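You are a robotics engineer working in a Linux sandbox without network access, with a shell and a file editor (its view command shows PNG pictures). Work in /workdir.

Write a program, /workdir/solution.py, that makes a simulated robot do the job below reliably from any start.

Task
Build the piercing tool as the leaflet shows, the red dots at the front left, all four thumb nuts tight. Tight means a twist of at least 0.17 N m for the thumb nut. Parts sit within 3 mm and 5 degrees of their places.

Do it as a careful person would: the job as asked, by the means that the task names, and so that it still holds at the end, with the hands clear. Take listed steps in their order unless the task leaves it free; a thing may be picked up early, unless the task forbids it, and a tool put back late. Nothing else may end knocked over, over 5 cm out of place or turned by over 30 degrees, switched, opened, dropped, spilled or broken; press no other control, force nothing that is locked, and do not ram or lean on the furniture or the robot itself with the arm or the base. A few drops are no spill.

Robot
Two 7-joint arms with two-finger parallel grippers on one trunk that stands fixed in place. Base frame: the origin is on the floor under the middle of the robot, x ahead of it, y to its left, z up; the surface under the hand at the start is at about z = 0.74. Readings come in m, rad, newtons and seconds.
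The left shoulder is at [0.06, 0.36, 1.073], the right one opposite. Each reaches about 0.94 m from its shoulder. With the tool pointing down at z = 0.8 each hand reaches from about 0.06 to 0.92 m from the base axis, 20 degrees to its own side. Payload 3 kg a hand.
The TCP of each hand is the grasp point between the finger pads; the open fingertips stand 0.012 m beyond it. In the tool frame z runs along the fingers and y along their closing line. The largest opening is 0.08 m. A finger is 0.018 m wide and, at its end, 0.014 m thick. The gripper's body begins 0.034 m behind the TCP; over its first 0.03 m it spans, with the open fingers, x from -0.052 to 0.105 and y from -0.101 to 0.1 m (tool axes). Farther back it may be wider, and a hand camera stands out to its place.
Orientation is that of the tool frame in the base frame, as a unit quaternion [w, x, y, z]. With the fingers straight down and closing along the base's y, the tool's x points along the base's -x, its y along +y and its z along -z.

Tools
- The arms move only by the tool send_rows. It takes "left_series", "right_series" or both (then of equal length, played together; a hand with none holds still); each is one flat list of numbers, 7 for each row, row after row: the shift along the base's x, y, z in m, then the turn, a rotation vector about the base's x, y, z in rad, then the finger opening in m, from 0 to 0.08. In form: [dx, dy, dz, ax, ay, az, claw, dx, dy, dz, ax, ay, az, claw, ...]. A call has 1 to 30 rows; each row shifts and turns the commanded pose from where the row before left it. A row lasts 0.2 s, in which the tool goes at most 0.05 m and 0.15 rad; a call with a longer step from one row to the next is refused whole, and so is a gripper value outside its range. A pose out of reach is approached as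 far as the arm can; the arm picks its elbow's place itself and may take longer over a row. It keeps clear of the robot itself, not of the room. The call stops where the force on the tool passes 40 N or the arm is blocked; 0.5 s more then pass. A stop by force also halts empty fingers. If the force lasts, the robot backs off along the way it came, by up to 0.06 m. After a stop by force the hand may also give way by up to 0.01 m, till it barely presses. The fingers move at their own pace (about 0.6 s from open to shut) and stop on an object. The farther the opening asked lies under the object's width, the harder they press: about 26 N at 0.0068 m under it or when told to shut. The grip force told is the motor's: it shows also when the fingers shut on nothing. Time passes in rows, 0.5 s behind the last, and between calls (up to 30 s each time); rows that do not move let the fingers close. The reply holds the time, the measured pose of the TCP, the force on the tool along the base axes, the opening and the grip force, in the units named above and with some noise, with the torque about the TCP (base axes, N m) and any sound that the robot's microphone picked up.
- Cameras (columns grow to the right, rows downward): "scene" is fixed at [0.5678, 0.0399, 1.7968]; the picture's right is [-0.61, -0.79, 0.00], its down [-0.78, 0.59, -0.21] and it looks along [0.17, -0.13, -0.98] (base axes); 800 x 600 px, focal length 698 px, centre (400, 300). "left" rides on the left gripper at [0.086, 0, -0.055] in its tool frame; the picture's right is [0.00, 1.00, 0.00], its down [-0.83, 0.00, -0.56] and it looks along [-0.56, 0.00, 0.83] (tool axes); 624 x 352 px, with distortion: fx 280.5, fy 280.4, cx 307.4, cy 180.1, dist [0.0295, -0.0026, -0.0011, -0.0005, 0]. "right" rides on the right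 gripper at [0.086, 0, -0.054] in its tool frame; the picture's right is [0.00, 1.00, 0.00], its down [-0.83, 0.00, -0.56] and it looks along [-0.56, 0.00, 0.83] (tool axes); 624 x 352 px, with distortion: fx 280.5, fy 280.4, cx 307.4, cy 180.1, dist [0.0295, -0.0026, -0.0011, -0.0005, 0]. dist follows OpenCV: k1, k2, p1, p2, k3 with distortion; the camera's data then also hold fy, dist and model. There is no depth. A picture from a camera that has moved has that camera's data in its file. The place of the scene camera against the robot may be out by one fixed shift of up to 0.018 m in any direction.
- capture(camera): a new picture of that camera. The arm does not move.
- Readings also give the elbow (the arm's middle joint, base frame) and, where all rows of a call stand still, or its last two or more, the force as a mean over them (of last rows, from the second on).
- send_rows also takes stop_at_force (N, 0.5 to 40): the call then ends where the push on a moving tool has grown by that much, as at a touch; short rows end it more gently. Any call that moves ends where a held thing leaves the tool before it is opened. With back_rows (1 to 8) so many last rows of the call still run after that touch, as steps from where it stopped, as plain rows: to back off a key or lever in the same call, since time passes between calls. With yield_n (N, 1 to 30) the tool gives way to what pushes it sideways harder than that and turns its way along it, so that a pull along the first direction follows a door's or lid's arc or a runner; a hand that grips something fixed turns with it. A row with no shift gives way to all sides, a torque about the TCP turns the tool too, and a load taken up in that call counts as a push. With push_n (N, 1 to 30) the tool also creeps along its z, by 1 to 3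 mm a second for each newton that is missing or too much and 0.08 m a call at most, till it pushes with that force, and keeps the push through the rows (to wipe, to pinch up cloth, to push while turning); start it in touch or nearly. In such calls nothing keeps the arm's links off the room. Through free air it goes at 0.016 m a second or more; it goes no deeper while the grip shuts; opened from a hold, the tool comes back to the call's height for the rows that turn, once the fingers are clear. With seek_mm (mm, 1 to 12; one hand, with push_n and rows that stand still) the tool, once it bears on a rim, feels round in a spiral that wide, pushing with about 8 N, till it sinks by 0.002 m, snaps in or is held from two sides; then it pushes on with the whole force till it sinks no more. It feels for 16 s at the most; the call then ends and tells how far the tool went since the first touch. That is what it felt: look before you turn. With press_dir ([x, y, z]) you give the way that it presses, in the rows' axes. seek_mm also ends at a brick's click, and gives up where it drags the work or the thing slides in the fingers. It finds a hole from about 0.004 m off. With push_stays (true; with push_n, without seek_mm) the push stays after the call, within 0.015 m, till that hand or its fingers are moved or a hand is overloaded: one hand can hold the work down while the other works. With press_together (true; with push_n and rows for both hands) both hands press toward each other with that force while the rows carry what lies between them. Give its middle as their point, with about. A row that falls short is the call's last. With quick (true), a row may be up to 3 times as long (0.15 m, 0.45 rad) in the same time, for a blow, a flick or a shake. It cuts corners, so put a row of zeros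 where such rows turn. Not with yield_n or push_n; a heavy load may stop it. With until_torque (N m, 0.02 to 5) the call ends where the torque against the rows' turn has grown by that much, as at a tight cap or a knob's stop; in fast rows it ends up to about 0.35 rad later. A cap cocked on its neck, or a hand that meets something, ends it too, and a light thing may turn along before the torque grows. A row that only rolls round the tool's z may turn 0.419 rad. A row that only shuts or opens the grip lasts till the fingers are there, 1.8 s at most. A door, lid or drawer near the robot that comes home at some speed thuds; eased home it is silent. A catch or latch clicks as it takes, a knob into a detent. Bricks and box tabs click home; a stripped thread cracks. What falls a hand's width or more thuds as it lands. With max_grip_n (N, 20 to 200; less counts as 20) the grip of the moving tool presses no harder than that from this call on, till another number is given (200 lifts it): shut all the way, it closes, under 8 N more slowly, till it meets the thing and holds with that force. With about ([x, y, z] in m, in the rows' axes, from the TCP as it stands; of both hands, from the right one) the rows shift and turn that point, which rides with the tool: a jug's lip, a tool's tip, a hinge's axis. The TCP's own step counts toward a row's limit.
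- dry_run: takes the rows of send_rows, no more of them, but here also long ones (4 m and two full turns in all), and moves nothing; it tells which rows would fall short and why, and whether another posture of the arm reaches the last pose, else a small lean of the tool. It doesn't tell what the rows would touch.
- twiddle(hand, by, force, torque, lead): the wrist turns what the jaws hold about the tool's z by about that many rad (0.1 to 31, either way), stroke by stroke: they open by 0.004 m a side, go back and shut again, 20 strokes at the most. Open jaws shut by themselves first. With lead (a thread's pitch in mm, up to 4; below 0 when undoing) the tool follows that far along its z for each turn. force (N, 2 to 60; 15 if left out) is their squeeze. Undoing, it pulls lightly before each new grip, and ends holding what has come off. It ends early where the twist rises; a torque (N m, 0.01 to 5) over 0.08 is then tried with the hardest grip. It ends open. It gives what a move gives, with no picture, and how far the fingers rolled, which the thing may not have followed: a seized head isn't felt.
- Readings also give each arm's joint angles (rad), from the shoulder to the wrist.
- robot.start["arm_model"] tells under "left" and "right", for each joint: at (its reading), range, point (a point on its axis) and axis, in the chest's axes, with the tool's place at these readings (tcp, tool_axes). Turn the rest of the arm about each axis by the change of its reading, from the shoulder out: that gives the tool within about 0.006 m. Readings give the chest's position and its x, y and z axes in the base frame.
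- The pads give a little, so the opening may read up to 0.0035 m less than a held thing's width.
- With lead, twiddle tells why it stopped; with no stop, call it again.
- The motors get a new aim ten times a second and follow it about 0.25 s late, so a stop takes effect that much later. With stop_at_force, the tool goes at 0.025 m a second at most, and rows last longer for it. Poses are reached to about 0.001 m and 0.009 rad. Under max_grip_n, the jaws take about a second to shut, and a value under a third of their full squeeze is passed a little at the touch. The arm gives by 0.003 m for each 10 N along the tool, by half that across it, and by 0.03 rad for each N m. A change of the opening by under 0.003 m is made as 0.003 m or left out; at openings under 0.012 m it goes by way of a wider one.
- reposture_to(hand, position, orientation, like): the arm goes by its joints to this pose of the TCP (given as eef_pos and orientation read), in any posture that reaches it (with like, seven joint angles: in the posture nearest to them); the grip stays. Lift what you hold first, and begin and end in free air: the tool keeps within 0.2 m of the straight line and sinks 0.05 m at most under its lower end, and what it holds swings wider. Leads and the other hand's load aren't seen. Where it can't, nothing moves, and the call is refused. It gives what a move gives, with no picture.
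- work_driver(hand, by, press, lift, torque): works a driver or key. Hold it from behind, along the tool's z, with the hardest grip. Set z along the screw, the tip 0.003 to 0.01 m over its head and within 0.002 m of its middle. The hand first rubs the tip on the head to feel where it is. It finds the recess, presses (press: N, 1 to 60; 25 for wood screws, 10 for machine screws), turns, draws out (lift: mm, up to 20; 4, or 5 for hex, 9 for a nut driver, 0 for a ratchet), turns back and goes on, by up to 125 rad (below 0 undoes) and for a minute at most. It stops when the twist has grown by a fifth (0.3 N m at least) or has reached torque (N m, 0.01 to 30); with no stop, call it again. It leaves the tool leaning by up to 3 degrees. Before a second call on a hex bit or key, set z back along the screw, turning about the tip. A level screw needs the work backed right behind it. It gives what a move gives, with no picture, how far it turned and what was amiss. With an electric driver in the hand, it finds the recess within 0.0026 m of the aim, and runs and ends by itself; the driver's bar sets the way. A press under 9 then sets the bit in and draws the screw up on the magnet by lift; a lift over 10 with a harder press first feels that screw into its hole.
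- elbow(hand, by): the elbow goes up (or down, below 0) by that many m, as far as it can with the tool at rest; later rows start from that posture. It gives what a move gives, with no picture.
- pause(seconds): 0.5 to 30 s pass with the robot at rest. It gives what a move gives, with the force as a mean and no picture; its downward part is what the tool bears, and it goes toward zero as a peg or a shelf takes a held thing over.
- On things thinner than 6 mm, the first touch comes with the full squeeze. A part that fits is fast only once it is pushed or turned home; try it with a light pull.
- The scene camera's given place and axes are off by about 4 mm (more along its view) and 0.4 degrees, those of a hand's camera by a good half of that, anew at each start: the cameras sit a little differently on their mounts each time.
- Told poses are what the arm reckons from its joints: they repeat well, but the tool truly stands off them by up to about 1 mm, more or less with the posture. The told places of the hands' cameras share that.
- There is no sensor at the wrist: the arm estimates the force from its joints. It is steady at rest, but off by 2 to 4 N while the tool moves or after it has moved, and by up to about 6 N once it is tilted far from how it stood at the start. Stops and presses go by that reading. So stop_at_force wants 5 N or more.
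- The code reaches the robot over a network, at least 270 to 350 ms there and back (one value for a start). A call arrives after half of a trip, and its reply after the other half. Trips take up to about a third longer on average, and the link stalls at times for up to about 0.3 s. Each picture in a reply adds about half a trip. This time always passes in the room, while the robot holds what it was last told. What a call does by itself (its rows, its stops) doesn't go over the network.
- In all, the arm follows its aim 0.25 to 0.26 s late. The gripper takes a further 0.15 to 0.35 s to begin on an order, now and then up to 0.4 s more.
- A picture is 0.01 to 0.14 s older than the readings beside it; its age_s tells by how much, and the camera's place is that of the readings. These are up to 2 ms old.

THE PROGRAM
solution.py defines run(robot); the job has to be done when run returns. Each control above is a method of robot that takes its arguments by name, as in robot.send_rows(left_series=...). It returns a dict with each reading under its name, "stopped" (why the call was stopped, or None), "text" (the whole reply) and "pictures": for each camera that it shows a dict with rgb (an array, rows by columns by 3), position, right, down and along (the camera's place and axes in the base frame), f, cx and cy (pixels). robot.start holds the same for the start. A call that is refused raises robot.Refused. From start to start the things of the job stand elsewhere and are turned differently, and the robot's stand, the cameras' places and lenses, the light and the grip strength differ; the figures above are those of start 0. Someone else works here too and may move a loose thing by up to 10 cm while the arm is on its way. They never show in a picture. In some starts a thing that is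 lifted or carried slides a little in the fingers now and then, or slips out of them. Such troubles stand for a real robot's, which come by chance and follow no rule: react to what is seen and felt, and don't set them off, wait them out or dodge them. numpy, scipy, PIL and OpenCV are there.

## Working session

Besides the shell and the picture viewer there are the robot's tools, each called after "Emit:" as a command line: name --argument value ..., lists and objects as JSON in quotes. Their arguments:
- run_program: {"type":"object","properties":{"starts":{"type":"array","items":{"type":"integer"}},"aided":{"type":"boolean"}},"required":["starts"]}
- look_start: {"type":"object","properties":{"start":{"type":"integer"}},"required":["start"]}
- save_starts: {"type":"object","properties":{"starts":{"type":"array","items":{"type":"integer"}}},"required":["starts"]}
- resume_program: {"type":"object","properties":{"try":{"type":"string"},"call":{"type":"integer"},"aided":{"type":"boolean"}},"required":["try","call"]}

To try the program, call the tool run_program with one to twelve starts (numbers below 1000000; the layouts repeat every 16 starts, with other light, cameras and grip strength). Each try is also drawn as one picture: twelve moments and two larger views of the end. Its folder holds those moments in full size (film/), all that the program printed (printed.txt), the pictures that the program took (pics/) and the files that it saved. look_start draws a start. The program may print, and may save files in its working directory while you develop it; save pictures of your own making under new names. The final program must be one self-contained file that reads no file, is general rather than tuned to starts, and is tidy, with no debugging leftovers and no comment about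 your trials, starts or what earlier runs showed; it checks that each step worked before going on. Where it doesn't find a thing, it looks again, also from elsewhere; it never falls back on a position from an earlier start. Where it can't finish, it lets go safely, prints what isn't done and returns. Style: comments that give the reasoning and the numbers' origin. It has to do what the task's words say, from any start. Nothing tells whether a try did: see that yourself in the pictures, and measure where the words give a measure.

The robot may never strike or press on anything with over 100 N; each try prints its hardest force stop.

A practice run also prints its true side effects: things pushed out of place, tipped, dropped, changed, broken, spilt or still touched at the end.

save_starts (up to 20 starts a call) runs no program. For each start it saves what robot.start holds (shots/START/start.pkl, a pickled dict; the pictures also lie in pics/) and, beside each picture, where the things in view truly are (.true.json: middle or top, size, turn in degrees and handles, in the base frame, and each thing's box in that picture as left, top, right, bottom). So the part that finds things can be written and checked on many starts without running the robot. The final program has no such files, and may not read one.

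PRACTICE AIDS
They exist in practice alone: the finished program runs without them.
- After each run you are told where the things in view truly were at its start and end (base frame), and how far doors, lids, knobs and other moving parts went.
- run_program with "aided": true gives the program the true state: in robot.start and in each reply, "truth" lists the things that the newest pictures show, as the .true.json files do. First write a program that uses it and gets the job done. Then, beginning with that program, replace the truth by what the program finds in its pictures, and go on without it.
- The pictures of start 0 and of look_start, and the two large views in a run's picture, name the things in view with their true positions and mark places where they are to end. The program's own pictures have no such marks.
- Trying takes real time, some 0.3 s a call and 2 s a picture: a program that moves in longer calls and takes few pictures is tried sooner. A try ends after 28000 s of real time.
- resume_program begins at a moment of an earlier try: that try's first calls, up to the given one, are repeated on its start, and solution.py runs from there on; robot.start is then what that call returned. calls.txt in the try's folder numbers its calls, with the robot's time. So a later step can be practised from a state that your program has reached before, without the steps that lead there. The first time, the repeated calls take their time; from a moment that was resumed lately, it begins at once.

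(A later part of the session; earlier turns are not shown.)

```bash
cd /workdir && cat src/20_shapes.py
```

```text
# ---------------------------------------------------------------- shapes

def block(length, width, bottom, top, x=0.0, y=0.0, corner=0.0):
    """A solid: middle, half sizes and corner radius of an outline drawn up along z."""
    return (x, y, (bottom + top) / 2, length / 2, width / 2, (top - bottom) / 2, corner)


def rod(diameter, bottom, top, x=0.0):
    return block(diameter, diameter, bottom, top, x, corner=diameter / 2)


def outline(solid, z, spacing):
    """Points round a solid's outline at a height, with the outline's direction at each."""
    x, y, _, half_x, half_y, _, corner = solid
    points, tangents = [], []
    count = max(4, round(corner * np.pi / 2 / spacing)) if corner > 2 else 1
    for k, signs in enumerate([(1, 1), (-1, 1), (-1, -1), (1, -1)]):
        middle = np.array([x + signs[0] * (half_x - corner), y + signs[1] * (half_y - corner), z])
        for angle in (k + (np.arange(count) + 0.5) / count) * np.pi / 2:
            points.append(middle + corner * along(angle))
            tangents.append(along(angle + np.pi / 2))
        out, ahead = along((k + 1) * np.pi / 2), along((k + 2) * np.pi / 2)
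        length = 2 * ((half_y if k % 2 else half_x) - corner)
        steps = round(length / spacing)
        for step in range(steps):
            points.append(middle + corner * out + ahead * length * (step + 0.5) / steps)
            tangents.append(ahead)
    return np.array(points), np.array(tangents)


def hull_of(solid, grow=0.8):
    """Points whose convex hull covers a solid."""
    solid = np.array(solid) + grow * np.array([0, 0, 0, 1, 1, 1, 1])
    return np.vstack([outline(solid, solid[2] + end * solid[5], 20)[0] for end in (-1, 1)])


def distance_to(solids, points):
    """Each point's distance from the nearest of the solids; below 0 it is inside."""
    solids = np.asarray(solids)[:, None]
    beyond = np.abs(points - solids[..., :3]) - solids[..., 3:6]
    corner = solids[..., 6]
    x, y, z = beyond[..., 0] + corner, beyond[..., 1] + corner, beyond[..., 2]
    aside = np.hypot(x.clip(0), y.clip(0)) + np.maximum(x, y).clip(max=0) - corner
    return (np.hypot(aside.clip(0), z.clip(0)) + np.maximum(aside, z).clip(max=0)).min(0)


def hidden_by(solids, points, eye, grow):
    """Which points have one of the solids, grown by so much, between them and the eye."""
    solids = np.asarray(solids)[:, None]
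    start, ray, half = points - solids[..., :3], eye - points + 1e-9, solids[..., 3:6] + grow
    near, far = (-np.sign(ray) * half - start) / ray, (np.sign(ray) * half - start) / ray
    enter, leave = near.max(-1).clip(0), far.min(-1).clip(max=1)
    # Within its bounding box a rod is hit only if the ray comes near enough to its axis.
    closest = -(start[..., :2] * ray[:, :2]).sum(-1) / (ray[:, :2] ** 2).sum(-1)
    passing = norm(start[..., :2] + closest.clip(enter, leave)[..., None] * ray[:, :2])
    is_rod = solids[..., 6] == solids[..., 3]
    return ((enter < leave) & (~is_rod | (passing < half[..., 0]))).any(0)


class Shape:
    """What a kind of thing is like, in its own frame: origin under its middle, x along it."""

    BEVEL = 0.5  # the broken edges show this far from the faces' planes

    def __init__(self, name, colour, solids, holes=(), dot=None, tilts=()):
        """The first solid is the body, and the holes are rods. Dot is a red dot's place; tilts
        are the angles from upright, in degrees, at which it can come to rest after a fall."""
        self.name, self.colour, self.dot = name, colour, dot
        self.tilts = np.array([0, *tilts]) * DEG
        self.solids, self.holes = np.array(solids), list(holes)
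        self.round = self.solids[0, 6] == self.solids[0, 3]
        self.length, self.width = 2 * self.solids[0, 3:5]
        self.top = self.solids[0, 2] + self.solids[0, 5]
        self.height = (self.solids[:, 2] + self.solids[:, 5]).max()
        self.radius = np.hypot(max(self.length, self.width) / 2 + 10, self.height)

        # A row of edges holds a point, the edge's direction there and how far it is trusted:
        # flanks mirror their surroundings and lower rims lie in shade, so they count less.
        rims = [(*outline(s, s[2] + end * (s[5] - self.BEVEL), 2.5), trust)
                for s in solids for end, trust in ((-1, 0.3), (1, 1))]
        rims += [(*outline(s, s[2] + end * s[5], 2.0), 1) for s in self.holes for end in (-1, 1)]
        self.rims = np.vstack([np.column_stack([points, tangents, np.full(len(points), trust)])
                               for points, tangents, trust in rims])

        self.hulls = [hull_of(solid) for solid in solids]
        skin = [outline(s, z, 3.0)[0] for s in solids
                for z in np.linspace(s[2] - s[5], s[2] + s[5], int(s[5] / 2) + 2)]
        skin += [self.face(s, 4.0) for s in solids]
        self.skin = np.vstack(skin)
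        face = self.face(solids[0], self.width / 8)
        self.paint = face[distance_to([solids[0]], face - UP * self.solids[0, 5]) < -1]
        if self.holes:
            self.paint = self.paint[distance_to(self.holes, self.paint) > 0.8]

    @staticmethod
    def face(solid, spacing):
        """A grid of points on a solid's top."""
        x, y = (np.arange(-(half // spacing), half // spacing + 1) * spacing for half in solid[3:5])
        grid = np.array([(a, b, solid[5]) for a in x for b in y]) + solid[:3]
        return grid[distance_to([solid], grid) < 1e-6]

    def resting(self, tilt, base=TABLE):
        """Its pose on a level base, with its axis tilted towards x and its middle over x = 0."""
        axes = turn((0, tilt, 0))
        return frame((-axes[0, 2] * self.height / 2, 0, base - (self.skin @ axes[2]).min()), axes)

    def joined(self, other, x, z):
        """This shape with another one built in."""
        shift = np.array([x, 0, z, 0, 0, 0, 0])
        return Shape(self.name, self.colour, [*self.solids, *other.solids + shift],
                     self.holes + [hole + shift for hole in other.holes])

    def edges(self, eye):
        """The edges that show from an eye, which is given in the shape's frame."""
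        edges = [self.rims]
        for x, y, z, radius, _, half_height, corner in self.solids:
            towards = eye[:2] - (x, y)
            if corner == radius and norm(towards) > 2 * radius and half_height > 2:
                for side in (-1, 1):
                    angle = heading(towards) + side * np.arccos(radius / norm(towards))
                    foot = (x, y, z) + radius * along(angle)
                    edges += [[*foot + height * UP, *UP, 0.5]
                              for height in np.arange(1.5 - half_height, half_height - 1, 2.0)]
        edges = np.vstack(edges)
        return edges[~hidden_by(self.solids, edges[:, :3], eye, -0.1 - self.BEVEL)]


# The parts' sizes were measured in calibrated close-ups. +x is the tool's right end, and -y
# its front. Studs stand at +-52, pillars at +-98, the three stations at -26, -2 and 25.
STUDS, PILLARS, STATIONS = (-52, 52), (-98, 98), (-26, -2, 25)
SIZES = ("small", "medium", "large")


def plate(name, colour, length, width, thickness, bores, solids=(), holes=()):
    holes = [rod(bore, 0, thickness, x) for x, bore in zip(STATIONS, bores)] + list(holes)
    return Shape(name, colour, [block(length, width, 0, thickness, corner=3), *solids], holes,
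                 dot=(-38, 7.5 - width / 2, thickness))


BOLSTER = Shape("bolster", "blue", [
    block(236, 84, 0, 25, corner=8), rod(16, 25, 111, PILLARS[0]), rod(19, 25, 111, PILLARS[1]),
    *[rod(10, 25, 60, x) for x in STUDS], *[rod(7.5, 60, 69, x) for x in STUDS]])
DIE_PLATE = plate("die plate", "steel", 126, 44, 14, (13.7, 16.3, 19.3),
                  holes=[rod(10.4, 0, 14, x) for x in STUDS])
STRIPPER = plate("stripper plate", "brass", 126, 40, 10, (6, 8.5, 11),
                 holes=[rod(10.4, 0, 10, x) for x in STUDS])
HOLDER = plate("punch holder", "blue", 232, 44, 14, (8.5, 10.5, 12.5),
               solids=[*[rod(28, 14, 20, x) for x in PILLARS], *[rod(10, 14, 32, x) for x in STUDS],
                       *[rod(7.5, 32, 42, x) for x in STUDS]],
               holes=[rod(16.5, 0, 20, PILLARS[0]), rod(19.3, 0, 20, PILLARS[1])])
BACKING = Shape("backing plate", "black",
                [block(126, 40, 11, 19, corner=3), *[block(22, 40, 0, 11, x) for x in STUDS]],
                [rod(10.2, 0, 19, x) for x in STUDS])
BUTTONS = [Shape(f"{size} die button", "black", [rod(outer, 0, 22)], [rod(bore, 0, 22)], tilts=[90])
           for size, outer, bore in zip(SIZES, (13, 16, 19), (5, 7.5, 10))]
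PUNCHES = [Shape(f"{size} punch", "steel",
                 [rod(shank + 6, 44, 55), rod(shank, 19, 44), rod(tip, 0, 19)], tilts=[84])
           for size, shank, tip in zip(SIZES, (8, 10, 12), (4.5, 7, 9.5))]
SPACER = Shape("spacer", "steel", [rod(18.5, 0, 12)], [rod(10.6, 0, 12)], tilts=[90])
NUT = Shape("thumb nut", "brass", [rod(25, 5, 15), rod(16, 0, 5)], [rod(8, 0, 15)],
            tilts=[50, 90, 180])
SPRING = Shape("die spring", "brass", [rod(29.6, 0, 61)], [rod(20, 0, 61)], tilts=[90])
STAND = Shape("punch stand", "wood", [block(170, 50, 0, 36)])
STAND_FLOOR = TABLE + 6  # where the punches' tips rest in it

# All that lies round the bolster, in kinds that look alike; large things first, as they hide most.
KINDS = [[HOLDER], [STAND], [STRIPPER], [DIE_PLATE], [BACKING], [SPRING] * 2, [NUT] * 4, BUTTONS,
         [SPACER] * 2, PUNCHES]


class Part:
    """One thing on the table, and where it was last seen."""

    def __init__(self, shape, pose=None):
        self.shape, self.pose = shape, pose

    @property
    def name(self):
        return self.shape.name

    @property
    def middle(self):
        return carry(self.pose, UP * self.shape.height / 2)

    @property
    def skin(self):
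        return carry(self.pose, self.shape.skin)

    @property
    def tilt(self):
        return np.arccos(self.pose[2, 2].clip(-1, 1))

    @property
    def tumbled(self):
        return self.shape.round and self.tilt > 20 * DEG

    def gap_to(self, points):
        return distance_to(self.shape.solids, carry(inverse(self.pose), points)).min()


def finger_solids(opening):
    """The fingers in the tool frame: pads 18 by 14 mm, on links that splay towards the palm."""
    steps = [(18, 14, -6, 12, 0), (20, 18, -15, -6, 1), (21, 23, -34, -15, 3)]
    return [block(length, width, back, front, y=side * (opening / 2 + gap + width / 2))
            for length, width, back, front, gap in steps for side in (-1, 1)]


# The rest of the hand in the tool frame, as it shows in the other hand's camera: palm,
# connector, camera, the camera's stalk and the wrist.
HAND_BODY = [block(42, 208, -115, -34, corner=12), block(32, 36, -82, -45, x=-36),
             block(35, 26, -82, -49, x=93.5), block(60, 26, -100, -68, x=50),
             rod(92, -260, -110)]
```

```bash
cd /workdir && cat src/30_vision.py
```

```text
# ---------------------------------------------------------------- pictures

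class Mount:
    """How a hand camera truly sits, relative to its told place and axes."""

    # The task puts the error at some 2 to 3 mm and a quarter of a degree.
    SPREAD = np.array([3, 3, 3, 0.006, 0.006, 0.006])

    def __init__(self):
        self.error = np.zeros(6)


# Colours as logs of red over green, of blue over green and of brightness, each less the table's
# in the same picture, which takes out light and colour cast. Ranges as measured on the parts.
COLOURS = {
    "blue": ((-0.60, 0.22, -9), (-0.08, 0.70, 9)),
    "brass": ((0.05, -1.20, -9), (0.45, -0.36, 9)),
    "wood": ((0.22, -0.38, -9), (0.45, -0.15, 9)),
    "steel": ((0.045, -0.06, -0.7), (0.16, 0.12, 9)),
    "black": ((0.02, -0.02, -9), (0.18, 0.16, -0.3)),
    "red": ((0.45, -0.80, -9), (9, 0.60, 9)),
}
# The stretch of the table between its front edge and the leaflet, as far as the arms reach.
AREA_LOW, AREA_HIGH = np.array([540.0, -680.0]), np.array([1000.0, 440.0])


def area_grid(step, z):
    x, y = np.meshgrid(*map(np.arange, AREA_LOW, AREA_HIGH, (step, step)), indexing="ij")
    return np.stack([x, y, np.full(x.shape, z)], -1)


def floor_plan(parts):
    """A function that tells how far points lie from the nearest of the parts, seen from above."""
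    free = np.ones(np.flip(AREA_HIGH - AREA_LOW).astype(int), np.uint8)
    for part in parts:
        corners = carry(part.pose, np.vstack(part.shape.hulls))[:, :2] - AREA_LOW
        cv2.fillConvexPoly(free, cv2.convexHull(corners.round().astype(np.int32)), 0)
    distances = cv2.distanceTransform(free, cv2.DIST_L2, 5)

    def distance(points):
        at = (points[..., :2] - AREA_LOW).astype(int).clip(0, np.flip(free.shape) - 1)
        return distances[at[..., 1], at[..., 0]]
    return distance


class View:
    """A picture with all that is needed to lay shapes into it."""

    def __init__(self, picture, mount, tool, opening):
        axes = np.column_stack([picture["right"], picture["down"], picture["along"]])
        self.told = frame(1000 * np.asarray(picture["position"]), turn(turn_vector(axes)))
        self.focal = np.array([picture["f"], picture.get("fy", picture["f"])])
        self.centre = np.array([picture["cx"], picture["cy"]])
        self.distortion = picture.get("dist", np.zeros(5))
        self.mount, self.tool = mount, tool
        self.fingers = [carry(tool, hull_of(solid)) for solid in finger_solids(opening)]
        self.image = cv2.GaussianBlur(picture["rgb"].astype(np.float32) / 255, (0, 0), 0.6)
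        self.tints = None

    @property
    def pose(self):
        return self.told @ frame(self.mount.error[:3], turn(self.mount.error[3:]))

    def project(self, points):
        local = carry(inverse(self.pose), points)
        depth = local[..., 2].clip(1e-3)
        x, y = (local[..., 0] / depth).clip(-2, 2), (local[..., 1] / depth).clip(-2, 2)
        k1, k2, p1, p2, k3 = self.distortion
        square = x * x + y * y
        gain = 1 + square * (k1 + square * (k2 + square * k3))
        bent = np.stack([x * gain + 2 * p1 * x * y + p2 * (square + 2 * x * x),
                         y * gain + 2 * p2 * x * y + p1 * (square + 2 * y * y)], -1)
        return bent * self.focal + self.centre

    def shows(self, points, others=(), blots=()):
        """Which points are in the picture, and behind neither a finger nor one of the others.

        Blots are parts whose whole image is left out, whatever lies before or behind.
        """
        clear = np.zeros(self.image.shape[:2], np.uint8)
        clear[3:-3, 3:-3] = 1
        for hull in self.fingers + [carry(p.pose, hull) for p in blots for hull in p.shape.hulls]:
            hull = hull[carry(inverse(self.pose), hull)[:, 2] > 10]
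            if len(hull):
                pixels = self.project(hull).round().astype(np.int32)
                cv2.fillConvexPoly(clear, cv2.convexHull(pixels), 0)
        pixels = self.project(points).round().astype(int).clip(0, np.flip(clear.shape) - 1)
        shown, eye = clear[pixels[..., 1], pixels[..., 0]] > 0, self.pose[:3, 3]
        if others and shown.any():
            middle = points[shown].mean(0)
            ray, spread = unit(middle - eye), norm(points[shown] - middle).max()
            for other in others:
                if norm(np.cross(other.middle - eye, ray)) < other.shape.radius + spread:
                    local = inverse(other.pose)
                    shown[shown] = ~hidden_by(other.shape.solids, carry(local, points[shown]),
                                              carry(local, eye), 0.8)
        return shown

    @staticmethod
    def sample(image, pixels):
        pixels = np.atleast_3d(pixels.T).T.astype(np.float32)
        return cv2.remap(image, pixels[..., 0], pixels[..., 1], cv2.INTER_LINEAR)

    def has_colour(self, colour, points):
        if self.tints is None:
            red, green, blue = cv2.split(np.log(cv2.GaussianBlur(self.image, (0, 0), 0.7) + 0.02))
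            tints = cv2.merge([red - green, blue - green, green])
            grid = area_grid(6, TABLE)
            table = self.sample(tints, self.project(grid))[self.shows(grid)]
            # Shadows outnumber highlights, so the lit table lies above the median brightness.
            self.tints = tints - np.float32([*np.median(table[:, :2], 0),
                                             np.percentile(table[:, 2], 70)])
        low, high = COLOURS[colour]
        tints = self.sample(self.tints, self.project(points)).reshape(points.shape)
        return ((tints > low) & (tints < high)).all(-1)

    def match(self, part, others, reach):
        """Look across each visible edge of a part, up to reach pixels off, for the picture's edge.

        Returns the points, their trust, the unit normals in the picture, and the offsets in
        pixels and the contrasts of what was found along these.
        """
        edges = part.shape.edges(carry(inverse(part.pose), self.pose[:3, 3]))
        points = carry(part.pose, edges[:, :3])
        shown = self.shows(points, [other for other in others if other is not part])
        points, edges = points[shown], edges[shown]
        tangents, trust = edges[:, 3:6] @ part.pose[:3, :3].T, edges[:, 6]
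        if not len(points):
            return points, trust, np.zeros((0, 2)), np.zeros(0), np.zeros(0)
        pixels = self.project(points)
        ahead = unit(self.project(points + 0.1 * tangents) - pixels)
        normals = ahead[:, ::-1] * (1, -1)
        offsets = np.arange(-reach - 1, reach + 1.01, 0.5)
        line = pixels[:, None] + normals[:, None] * offsets[:, None]
        before, on, after = (self.sample(self.image, line + k * ahead[:, None]) for k in (-1, 0, 1))
        profile = (before + on + after) / 3
        across = norm(profile[:, 2:] - profile[:, :-2])
        # What changes along the edge as well is grain, wear or some other edge that crosses it.
        strength = across - 0.5 * norm(after - before)[:, 1:-1] / 2
        peaks = (across[:, 1:-1] >= across[:, :-2]) & (across[:, 1:-1] > across[:, 2:])
        nearness = np.exp(-0.5 * (offsets[2:-2] / (0.6 * reach)) ** 2)
        best = np.argmax(peaks * strength[:, 1:-1] * nearness, 1)
        rows = np.arange(len(points))
        low, top, high = (across[rows, best + k] for k in range(3))
        fine = 0.25 * (low - high) / np.minimum(low - 2 * top + high, -1e-9)
        contrasts = peaks[rows, best] * strength[rows, best + 1]
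        return points, trust, normals, offsets[best + 2] + fine.clip(-0.25, 0.25), contrasts


GRAIN = 0.012  # contrast from one pixel to the next that a picture's grain seldom passes
# How far a fit may take a part from where it is expected: shifts in mm, then turns in rad.
ON_TABLE = np.array([20, 20, 1e-3, 1e-5, 1e-5, 0.3])


def fit(parts, views, others=(), spread=ON_TABLE, axes=np.eye(3), mounts=(), reaches=(5, 3, 2, 1.5)):
    """Move the parts, and the cameras' mounts if given, until their edges lie on the pictures'.

    Gauss-Newton with Cauchy weights; each round looks for the edges anew and less far off.
    The spread holds along the given axes.
    """
    unknowns = list(parts) + list(mounts)
    spreads = np.concatenate([spread] * len(parts) + [Mount.SPREAD] * len(mounts))
    gone = np.concatenate([np.zeros(6 * len(parts))] + [mount.error for mount in mounts])
    scene = list(dict.fromkeys([*parts, *others]))
    for reach in reaches:
        slopes, misses, weights = [], [], []
        for view, part in itertools.product(views, parts):
            points, trust, normals, offsets, contrasts = view.match(part, scene, reach)
            camera = view.pose
            local = carry(inverse(camera), points)
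            pull = np.column_stack([normals, -(normals * local[:, :2]).sum(1) / local[:, 2]])
            pull *= view.focal[0] / local[:, 2:]  # pixels for each mm that the point moves
            slope = np.zeros((len(points), len(unknowns), 6))
            if view.mount in mounts:
                slope[:, unknowns.index(view.mount)] = -np.hstack([pull, np.cross(local, pull)])
            pull = pull @ camera[:3, :3].T
            slope[:, unknowns.index(part)] = np.hstack(
                [pull @ axes, np.cross(points - part.middle, pull) @ axes])
            slopes.append(slope.reshape(len(points), len(gone)))
            misses.append(offsets)
            weights.append(trust * (contrasts / GRAIN / 3 - 0.2).clip(0, 1))
        slope, miss, weight = np.vstack(slopes) * spreads, np.hstack(misses), np.hstack(weights)
        step = np.zeros(len(gone))
        for scale in np.geomspace(reach / 2, reach / 4, 6):
            weighted = slope.T * weight / (1 + ((miss - slope @ step) / scale) ** 2)
            step = np.linalg.solve(weighted @ slope + np.eye(len(gone)),
                                   weighted @ miss - gone / spreads)
        step *= spreads
        gone += step
        for unknown, change in zip(unknowns, step.reshape(-1, 6)):
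            if unknown in mounts:
                unknown.error = unknown.error + change
            else:
                spin, middle = turn(axes @ change[3:]), unknown.middle
                unknown.pose = frame(middle + axes @ change[:3] - spin @ middle, spin) @ unknown.pose


def support(part, views, others=()):
    """The shares of a part's edges and of its colour that the pictures bear out."""
    others = [other for other in others if other is not part]
    borne, edges, paint = 0, 0, []
    for view in views:
        _, trust, _, offsets, contrasts = view.match(part, others, 2)
        borne += trust @ ((contrasts > GRAIN) & (np.abs(offsets) < 0.8))
        edges += trust.sum()
        points = carry(part.pose, part.shape.paint)
        paint.extend(view.has_colour(part.shape.colour, points)[view.shows(points, others)])
    return borne / (edges + 3), sum(paint) / (len(paint) + 2)


def proposals(shape, rest, views, known, ground=None):
    """Places, best first, where the views agree on a shape's colour in a level cut through it.

    Rest is its pose over the origin; ground is a known part that it may lie on.
    """
    step, upright = 1.5 if shape.round else 3.0, rest[2, 2] > 0.99
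    level = carry(rest, UP * (shape.top - 0.6 if upright else shape.height / 2))[2]
    grid = area_grid(step, level)
    shown = [view.shows(grid, blots=[part for part in known if part is not ground])
             for view in views]
    votes = sum(seen & view.has_colour(shape.colour, grid) for view, seen in zip(views, shown))
    evidence = votes / (sum(shown) + 0.3)

    span = np.arange(-shape.radius, shape.radius, 1.0)
    cut = np.array(list(itertools.product(span, span, [level])))
    local = carry(inverse(rest), cut)
    depth = distance_to(shape.solids[:len(shape.solids) if shape.round else 1], local)
    bored = upright and shape.holes and distance_to(shape.holes, local) < 0.8
    inside, around = (cut[chosen][::max(1, chosen.sum() // 60) | 1, :2]
                      for chosen in ((depth < -0.5) & ~np.bool_(bored), abs(depth - 4) < 0.5))
    blur = int(shape.width / step) | 1
    cells = np.argwhere(cv2.blur(evidence, (blur, blur)) > 0.15)
    if ground:
        cells = cells[floor_plan([ground])(AREA_LOW + step * cells) < 2]
    yaws = np.arange(-180, 0, 3) if not shape.round else [0] if upright else np.arange(0, 360, 10)
    scored = []
    for yaw in np.array(yaws) * DEG:
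        def mean(points):
            at = cells[:, None] + (points @ turn(UP * yaw)[:2, :2].T / step).round().astype(int)
            at = at.clip(0, np.array(evidence.shape) - 1)
            return evidence[at[..., 0], at[..., 1]].mean(1)
        scored.append(np.column_stack([mean(inside) - 0.7 * mean(around), cells,
                                       np.full(len(cells), yaw)]))
    scored = np.vstack(scored)
    while len(scored) and scored[:, 0].max() > 0.15:
        best = scored[scored[:, 0].argmax()]
        yield flat(*(AREA_LOW + step * best[1:3]), 0, best[3])
        scored = scored[step * norm(scored[:, 1:3] - best[1:3]) > 0.8 * shape.width]


def dot_share(part, views):
    """In what share of the views that look onto a plate's red dot it shows there."""
    dot = carry(part.pose, [part.shape.dot])
    votes = [view.has_colour("red", dot)[0] for view in views if view.shows(dot)[0]]
    return sum(votes) / (len(votes) + 0.5)


def sightings(wanted, views, known, tilt, base, ground):
    """(score, part) for whatever looks like one of the wanted parts at that tilt and height."""
    shapes = list(dict.fromkeys(part.shape for part in wanted))
    typical = shapes[len(shapes) // 2]
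    places = proposals(typical, typical.resting(tilt, base), views, known, ground)
    for place in itertools.islice(places, len(wanted) + (3 if typical.round else 1)):
        # A plate seen from one side only seems nearer than it is, as its flank has its colour.
        asides = [0] if typical.round else [0, -8, 8]
        spins = [0, 180] if typical.dot else [0] if abs(np.sin(tilt)) < 0.1 else range(0, 360, 60)
        for shape, aside, spin in itertools.product(shapes, asides, spins):
            trial = Part(shape, place @ flat(0, aside, 0, spin * DEG) @ shape.resting(tilt, base))
            fit([trial], views, known, reaches=(7, 5, 3, 2, 1.5))
            edges, paint = support(trial, views, known)
            if edges > 0.45 and paint > 0.3 and all(
                    part.gap_to(trial.skin) > -2.5 for part in known if part.shape is not STAND):
                yield edges + (dot_share(trial, views) if shape.dot else 0), trial


def search(wanted, views, known, rests):
    """Give the wanted parts, which all look alike but for their size, the best places seen.

    Each of the rests is a tilt, a height and the known part that offers this height, if any.
    """
    found = [sighting for rest in rests for sighting in sightings(wanted, views, known, *rest)]
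    placed = []
    for _, trial in sorted(found, key=lambda entry: -entry[0]):
        free = [part for part in wanted if part.shape is trial.shape and part not in placed]
        if free and all(part.gap_to(trial.skin) > -2.5 for part in placed):
            free[0].pose = trial.pose
            placed.append(free[0])
    return placed
```

```bash
cd /workdir && cat src/40_arm.py src/50_bench.py
```

```text
# ---------------------------------------------------------------- arms

FINGERS_DOWN = np.diag([-1.0, 1.0, -1.0])


def tool_axes(yaw, tilt=0.0):
    """The hand camera looks along yaw; a positive tilt raises it and makes it look down."""
    return turn(UP * yaw) @ turn([0, tilt, 0]) @ FINGERS_DOWN


class Link:
    """The connection to the robot, with its newest readings."""

    def __init__(self, robot):
        self.robot = robot
        self.readings = robot.start

    def call(self, control, **arguments):
        try:
            reply = getattr(self.robot, control)(**arguments)
        except self.robot.Refused as refusal:
            raise Setback(f"the robot refused {control}: {refusal}") from refusal
        self.readings = {**self.readings, **reply}
        return reply


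class Arm:
    # From the arm model: the wrist joint lies 207 mm behind the TCP and 88 mm beside the
    # tool's axis, and the stretched arm holds it 719 mm from the shoulder.
    WRIST_BACK, WRIST_ASIDE, STRETCH = 207.0, 88.0, 719.0
    # The last joint's range of -209 to 119 degrees, less a margin for tilted poses.
    ROLL_MIDDLE, ROLL_SPAN = -45 * DEG, 150 * DEG

    def __init__(self, link, side):
        self.link, self.side = link, side
        self.sign = 1 if side == "left" else -1
        self.shoulder = np.array([60.0, 360.0 * self.sign, 1073.0])
        self.aim = self.pose
        self.opening = 80.0
        self.mount = Mount()
        self.load = None  # the part in the fingers
        self.grip = None  # and its pose in the tool frame

    def reading(self, name):
        return np.asarray(self.link.readings[f"{self.side}_{name}"], float)

    @property
    def pose(self):
        w, x, y, z = self.reading("orientation")
        return frame(1000 * self.reading("eef_pos"), Rotation.from_quat([x, y, z, w]).as_matrix())

    @property
    def width(self):
        return 1000 * float(self.reading("gripper_width"))

    @property
    def force(self):
        return self.reading("wrist_force")

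    def wrist(self, pose):
        ahead = pose[:3, 2]
        flange = pose[:3, 3] - self.WRIST_BACK * ahead
        home = self.shoulder - flange
        return flange + self.WRIST_ASIDE * unit(home - (home @ ahead) * ahead)

    def posture(self, pose):
        """A pose's lean from straight down and its yaw, unwrapped as the last joint has it."""
        lean = swing(-UP, pose[:3, 2])
        yaw = heading(-(turn(-lean) @ pose[:3, 0]))
        middle = heading(pose[:3, 3] - self.shoulder) + self.sign * self.ROLL_MIDDLE
        return lean, middle + wrapped(yaw - middle), abs(wrapped(yaw - middle))

    def spare_reach(self, pose):
        """How many mm the arm could still stretch at a pose; below 0 it cannot get there."""
        if self.posture(pose)[2] > self.ROLL_SPAN:
            return -np.inf
        return self.STRETCH - norm(self.wrist(pose) - self.shoulder)

    def between(self, start, end, step):
        """Poses on the way, a row apart, that turn the way round which the last joint allows."""
        (lean0, yaw0, _), (lean1, yaw1, _) = self.posture(start), self.posture(end)
        shift = end[:3, 3] - start[:3, 3]
        angle = np.hypot(yaw1 - yaw0, norm(lean1 - lean0))
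        count = int(np.ceil(max(norm(shift) / step, angle / 0.13, 1e-6)))
        return [frame(start[:3, 3] + k * shift,
                      turn(lean0 + k * (lean1 - lean0)) @ tool_axes(yaw0 + k * (yaw1 - yaw0)))
                for k in np.arange(1, count + 1) / count]

    def send(self, rows, **options):
        """Play rows. Returns why the robot stopped early, or None."""
        options[f"{self.side}_series"] = np.ravel(rows).tolist()
        reply = self.link.call("send_rows", **options)
        stopped = reply["stopped"] or next((key for key in reply if "out of reach" in key), None)
        if stopped:
            self.aim = self.pose
        return stopped

    def move(self, *goals, step=40.0, opening=None, **options):
        """Go through the goals in turn. Returns why the robot stopped early, or None."""
        if opening is not None:
            self.opening = float(np.clip(opening, 0, 80))
        path = [self.aim]
        for goal in goals:
            path += self.between(path[-1], goal, step)
        for first in range(0, len(path) - 1, 30):
            piece = path[first:first + 31]
            rows = [[*(b[:3, 3] - a[:3, 3]) / 1000, *turn_vector(b[:3, :3] @ a[:3, :3].T),
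                     self.opening / 1000] for a, b in zip(piece, piece[1:])]
            self.aim = piece[-1]
            if stopped := self.send(rows, **options):
                return stopped
        return None

    def settle(self, goal, within):
        """Trim the pose by its readings, since joint friction leaves it up to 1 mm off."""
        for _ in range(3):
            miss = goal[:3, 3] - self.pose[:3, 3]
            if norm(miss[:2]) < within and abs(miss[2]) < 1:
                break
            self.aim = self.pose
            self.move(goal)

    def rise(self, height, **options):
        return self.move(shifted(self.aim, UP * height), **{"step": 8, **options})

    def seek(self):
        """Feel round for a hole with the load; the spiral also shakes a jammed part loose."""
        self.send([0] * 6 + [self.opening / 1000], push_n=8, seek_mm=2.5, press_dir=[0, 0, -1])
        self.aim = self.pose

    def ratchet(self, angle, opening):
        """Two strokes: shut, roll clockwise, open, roll back. Still rows let the arm catch up."""
        still, roll = np.zeros(6), np.append(np.zeros(3), self.aim[:3, 2] * angle / 5)
        rows = [[*row, width / 1000] for way, width in ((1, 0), (-1, opening))
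                for row in [still, *[way * roll] * 5, still]]
        self.opening = opening
        return self.send(rows * 2)

    def feels_twist(self, torque):
        """Turn what is between the fingers a little; True if it resists with that torque."""
        reply = self.link.call("twiddle", hand=self.side, by=0.7, torque=torque)
        self.aim, self.opening = self.pose, self.width
        return "torque" in (reply["stopped"] or "")

    def set_fingers(self, opening):
        self.move(self.aim, opening=opening)

    def holds(self, shape):
        """The pads give by up to 3.5 mm, so the opening reads less than the width held."""
        return -3.5 < self.width - shape.width < 1.2

    def look(self):
        picture = self.link.call("capture", camera=self.side)["pictures"][self.side]
        return View(picture, self.mount, self.pose, self.width)


# ---------------------------------------------------------------- the bench

class Bench:
    """The things on the table and the two arms that move among them."""

    # Camera places (x, y, z) with yaw and tilt in degrees. They show each spot from three sides
    # or more, and their spread of yaws lays bare how the camera sits on the hand.
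    LOOKOUTS = {
        "right": [(600, -110, 1030, 0, 10), (700, 40, 1010, -70, 10), (760, -260, 1010, -80, 10),
                  (600, -430, 1030, 0, 10), (760, -580, 1020, 80, 10), (760, -390, 1010, 90, 10),
                  (880, -200, 1040, 175, 22)],
        "left": [(600, 170, 1030, 0, 10), (590, -30, 1030, 0, 10), (720, -60, 1010, 65, 10),
                 (760, 300, 1010, -95, 10), (880, 150, 1040, -185, 22)],
    }
    CAMERA = np.array([86.0, 0.0, -55.0])  # in the tool frame

    def __init__(self, robot):
        link = Link(robot)
        self.left, self.right = Arm(link, "left"), Arm(link, "right")
        self.mounts = [self.left.mount, self.right.mount]
        self.bolster = Part(BOLSTER)  # its shape grows with all that is built in
        self.parts = []  # what is known to stand on the table, or is in a hand
        self.missing = [self.bolster] + [Part(shape) for kind in KINDS for shape in kind]
        # Each look round is taken from other places: a shift, and a turn in degrees.
        self.detours = itertools.cycle([((0, 0, 0), 0), ((-20, 45, -25), 18),
                                        ((-20, -45, -25), -18)])

    def loose(self, *shapes):
        return [part for part in self.parts if part.shape in shapes]

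    def clearance(self, arm, pose, opening, ignore=()):
        """The least gap in mm between the arm at a pose, with its load, and anything else."""
        wrist = arm.wrist(pose)
        cloud = np.vstack([np.zeros((1, 3))] + [
            part.skin for part in self.parts
            if part is not arm.load and part not in ignore
            and norm(part.middle - pose[:3, 3]) < part.shape.radius + 260])
        # Nothing stands above 875 mm, so only a low wrist and forearm (55 mm in radius) count.
        gaps = [50.0]
        if wrist[2] < 875 + 55 + 20:
            forearm = unit(arm.shoulder - wrist)
            nearest = wrist + ((cloud - wrist) @ forearm).clip(0)[:, None] * forearm
            gaps.append(norm(cloud - nearest).min() - 55)
        local = carry(inverse(pose), cloud)
        for solids in (finger_solids(opening), HAND_BODY):
            solids = np.array(solids)
            low, high = (solids[:, :3] - solids[:, 3:6]).min(0), (solids[:, :3] + solids[:, 3:6]).max(0)
            near = local[((local > low - 15) & (local < high + 15)).all(1)]
            gaps.append(distance_to(solids, near).min(initial=15))
        return min(gaps)

    def load_clearance(self, arm, pose):
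        if not arm.load:
            return 50.0
        at = pose @ arm.grip
        gaps = [carry(at, np.vstack(arm.load.shape.hulls))[:, 2].min() - TABLE]
        for part in self.parts:
            if part is not arm.load and norm(part.middle - at[:3, 3]) < part.shape.radius + 130:
                local = carry(inverse(at), part.skin)
                gaps.append(distance_to(arm.load.shape.solids, local).min())
        return min(gaps)

    def park(self, arm):
        """Draw an arm back behind the table's edge, out of the other's way and light."""
        rest = frame((400, 450 * arm.sign, 1050), tool_axes(0))
        if norm(arm.aim[:3, 3] - rest[:3, 3]) > 20:
            arm.move(shifted(arm.aim, UP * max(0, 950 - arm.aim[2, 3])), rest, step=48)

    def travel(self, arm, goal, opening=None):
        """Go up, across at the least height that leaves 12 mm to everything, and down."""
        self.park(self.right if arm is self.left else self.left)
        width = max(arm.width, opening or 0)
        # Someone may have moved a spring into the way, so everything passes over that height.
        hang = -arm.grip[:3, 3] @ goal[2, :3] if arm.load else 12
        for level in np.arange(max(TABLE + SPRING.height + 10 + hang, goal[2, 3]), 1100, 10):
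            start, end = (shifted(pose, UP * max(0, level - pose[2, 3])) for pose in (arm.aim, goal))
            if all(self.load_clearance(arm, pose) > 12 and self.clearance(arm, pose, width) > 12
                   for pose in [end, start] + arm.between(start, end, 15)):
                break
        # Separate calls keep the corners sharp.
        stopped = level - arm.aim[2, 3] > 2 and arm.move(start, step=25)
        stopped = stopped or arm.move(end, opening=opening, step=25 if arm.load else 45)
        miss = inverse(end) @ arm.pose
        if norm(miss[:3, 3]) > 1.5 or norm(turn_vector(miss[:3, :3])) > 0.015:
            arm.aim = arm.pose
        if not stopped and not np.allclose(arm.aim, goal):
            stopped = arm.move(goal, step=12)
        if stopped or norm(arm.pose[:3, 3] - goal[:3, 3]) > 5:
            arm.aim = arm.pose
            raise Setback(f"the {arm.side} arm did not get to its goal ({stopped})")

    def look_round(self):
        views = []
        shift, spin = next(self.detours)
        for arm in (self.right, self.left):
            for x, y, z, yaw, tilt in self.LOOKOUTS[arm.side]:
                axes = tool_axes((yaw + spin) * DEG, tilt * DEG)
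                pose = frame(np.add((x, y, z), shift) - axes @ self.CAMERA, axes)
                if arm.spare_reach(pose) > 5:
                    self.travel(arm, pose, opening=80)
                    views.append(arm.look())
        return views

    def relocate(self, part, views, pulled=False):
        """Correct a part's place by new pictures; False if it does not show near there.

        A thing that was pulled may have ended some 10 mm and 15 degrees from where it should.
        """
        others = [other for other in self.parts if other is not part]
        trials = [Part(part.shape, part.pose @ flat(0, 0, 0, spin * DEG))
                  for spin in ((0, -6, 6, -12, 12, -18, 18) if pulled else (0,))]
        for trial in trials:
            fit([trial], views, others, reaches=(16, 12) * pulled + (8, 5, 3, 2, 1.5))
        (edges, paint), trial = max(((support(trial, views, others), trial) for trial in trials),
                                    key=lambda entry: entry[0])
        # Dark parts in the hand's shadow have faint edges; the bolster's paint gets covered.
        if (edges > 0.25 and paint > 0.6) or (edges > 0.4 and (paint > 0.25 or part is self.bolster)):
            part.pose = trial.pose
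            return True
        return False

    def find_bolster(self, views):
        """Its many edges also show how the cameras sit, which the small parts then need."""
        for pose in itertools.islice(proposals(BOLSTER, views, []), 3):
            trial = Part(self.bolster.shape, pose)
            errors = [mount.error for mount in self.mounts]
            fit([trial], views, mounts=self.mounts, reaches=(12, 9, 6, 4, 3, 2))
            if support(trial, views)[0] > 0.45:
                self.bolster.pose = trial.pose
                return self.note_found([self.bolster])
            for mount, error in zip(self.mounts, errors):
                mount.error = error
        raise Setback("not found: bolster")

    def note_found(self, parts):
        self.parts += parts
        self.missing = [part for part in self.missing if part not in parts]

    def note_lost(self, part):
        self.parts.remove(part)
        self.missing.append(part)

    def survey(self):
        """Look the whole table over: check what is known, and search for the rest."""
        views = self.look_round()
        for part in list(self.parts):
            if not self.relocate(part, views):
                self.note_lost(part)
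        if self.bolster in self.missing:
            self.find_bolster(views)
        for kind in KINDS:
            if wanted := [part for part in self.missing if part.shape in kind]:
                base = STAND_FLOOR if kind is PUNCHES else TABLE
                self.note_found(search(wanted, views, self.parts, base))
        fit(self.parts, views, mounts=self.mounts, reaches=(3, 2, 1.5, 1.5))
        if self.missing:
            raise Setback("not found: " + ", ".join(part.name for part in self.missing))
```

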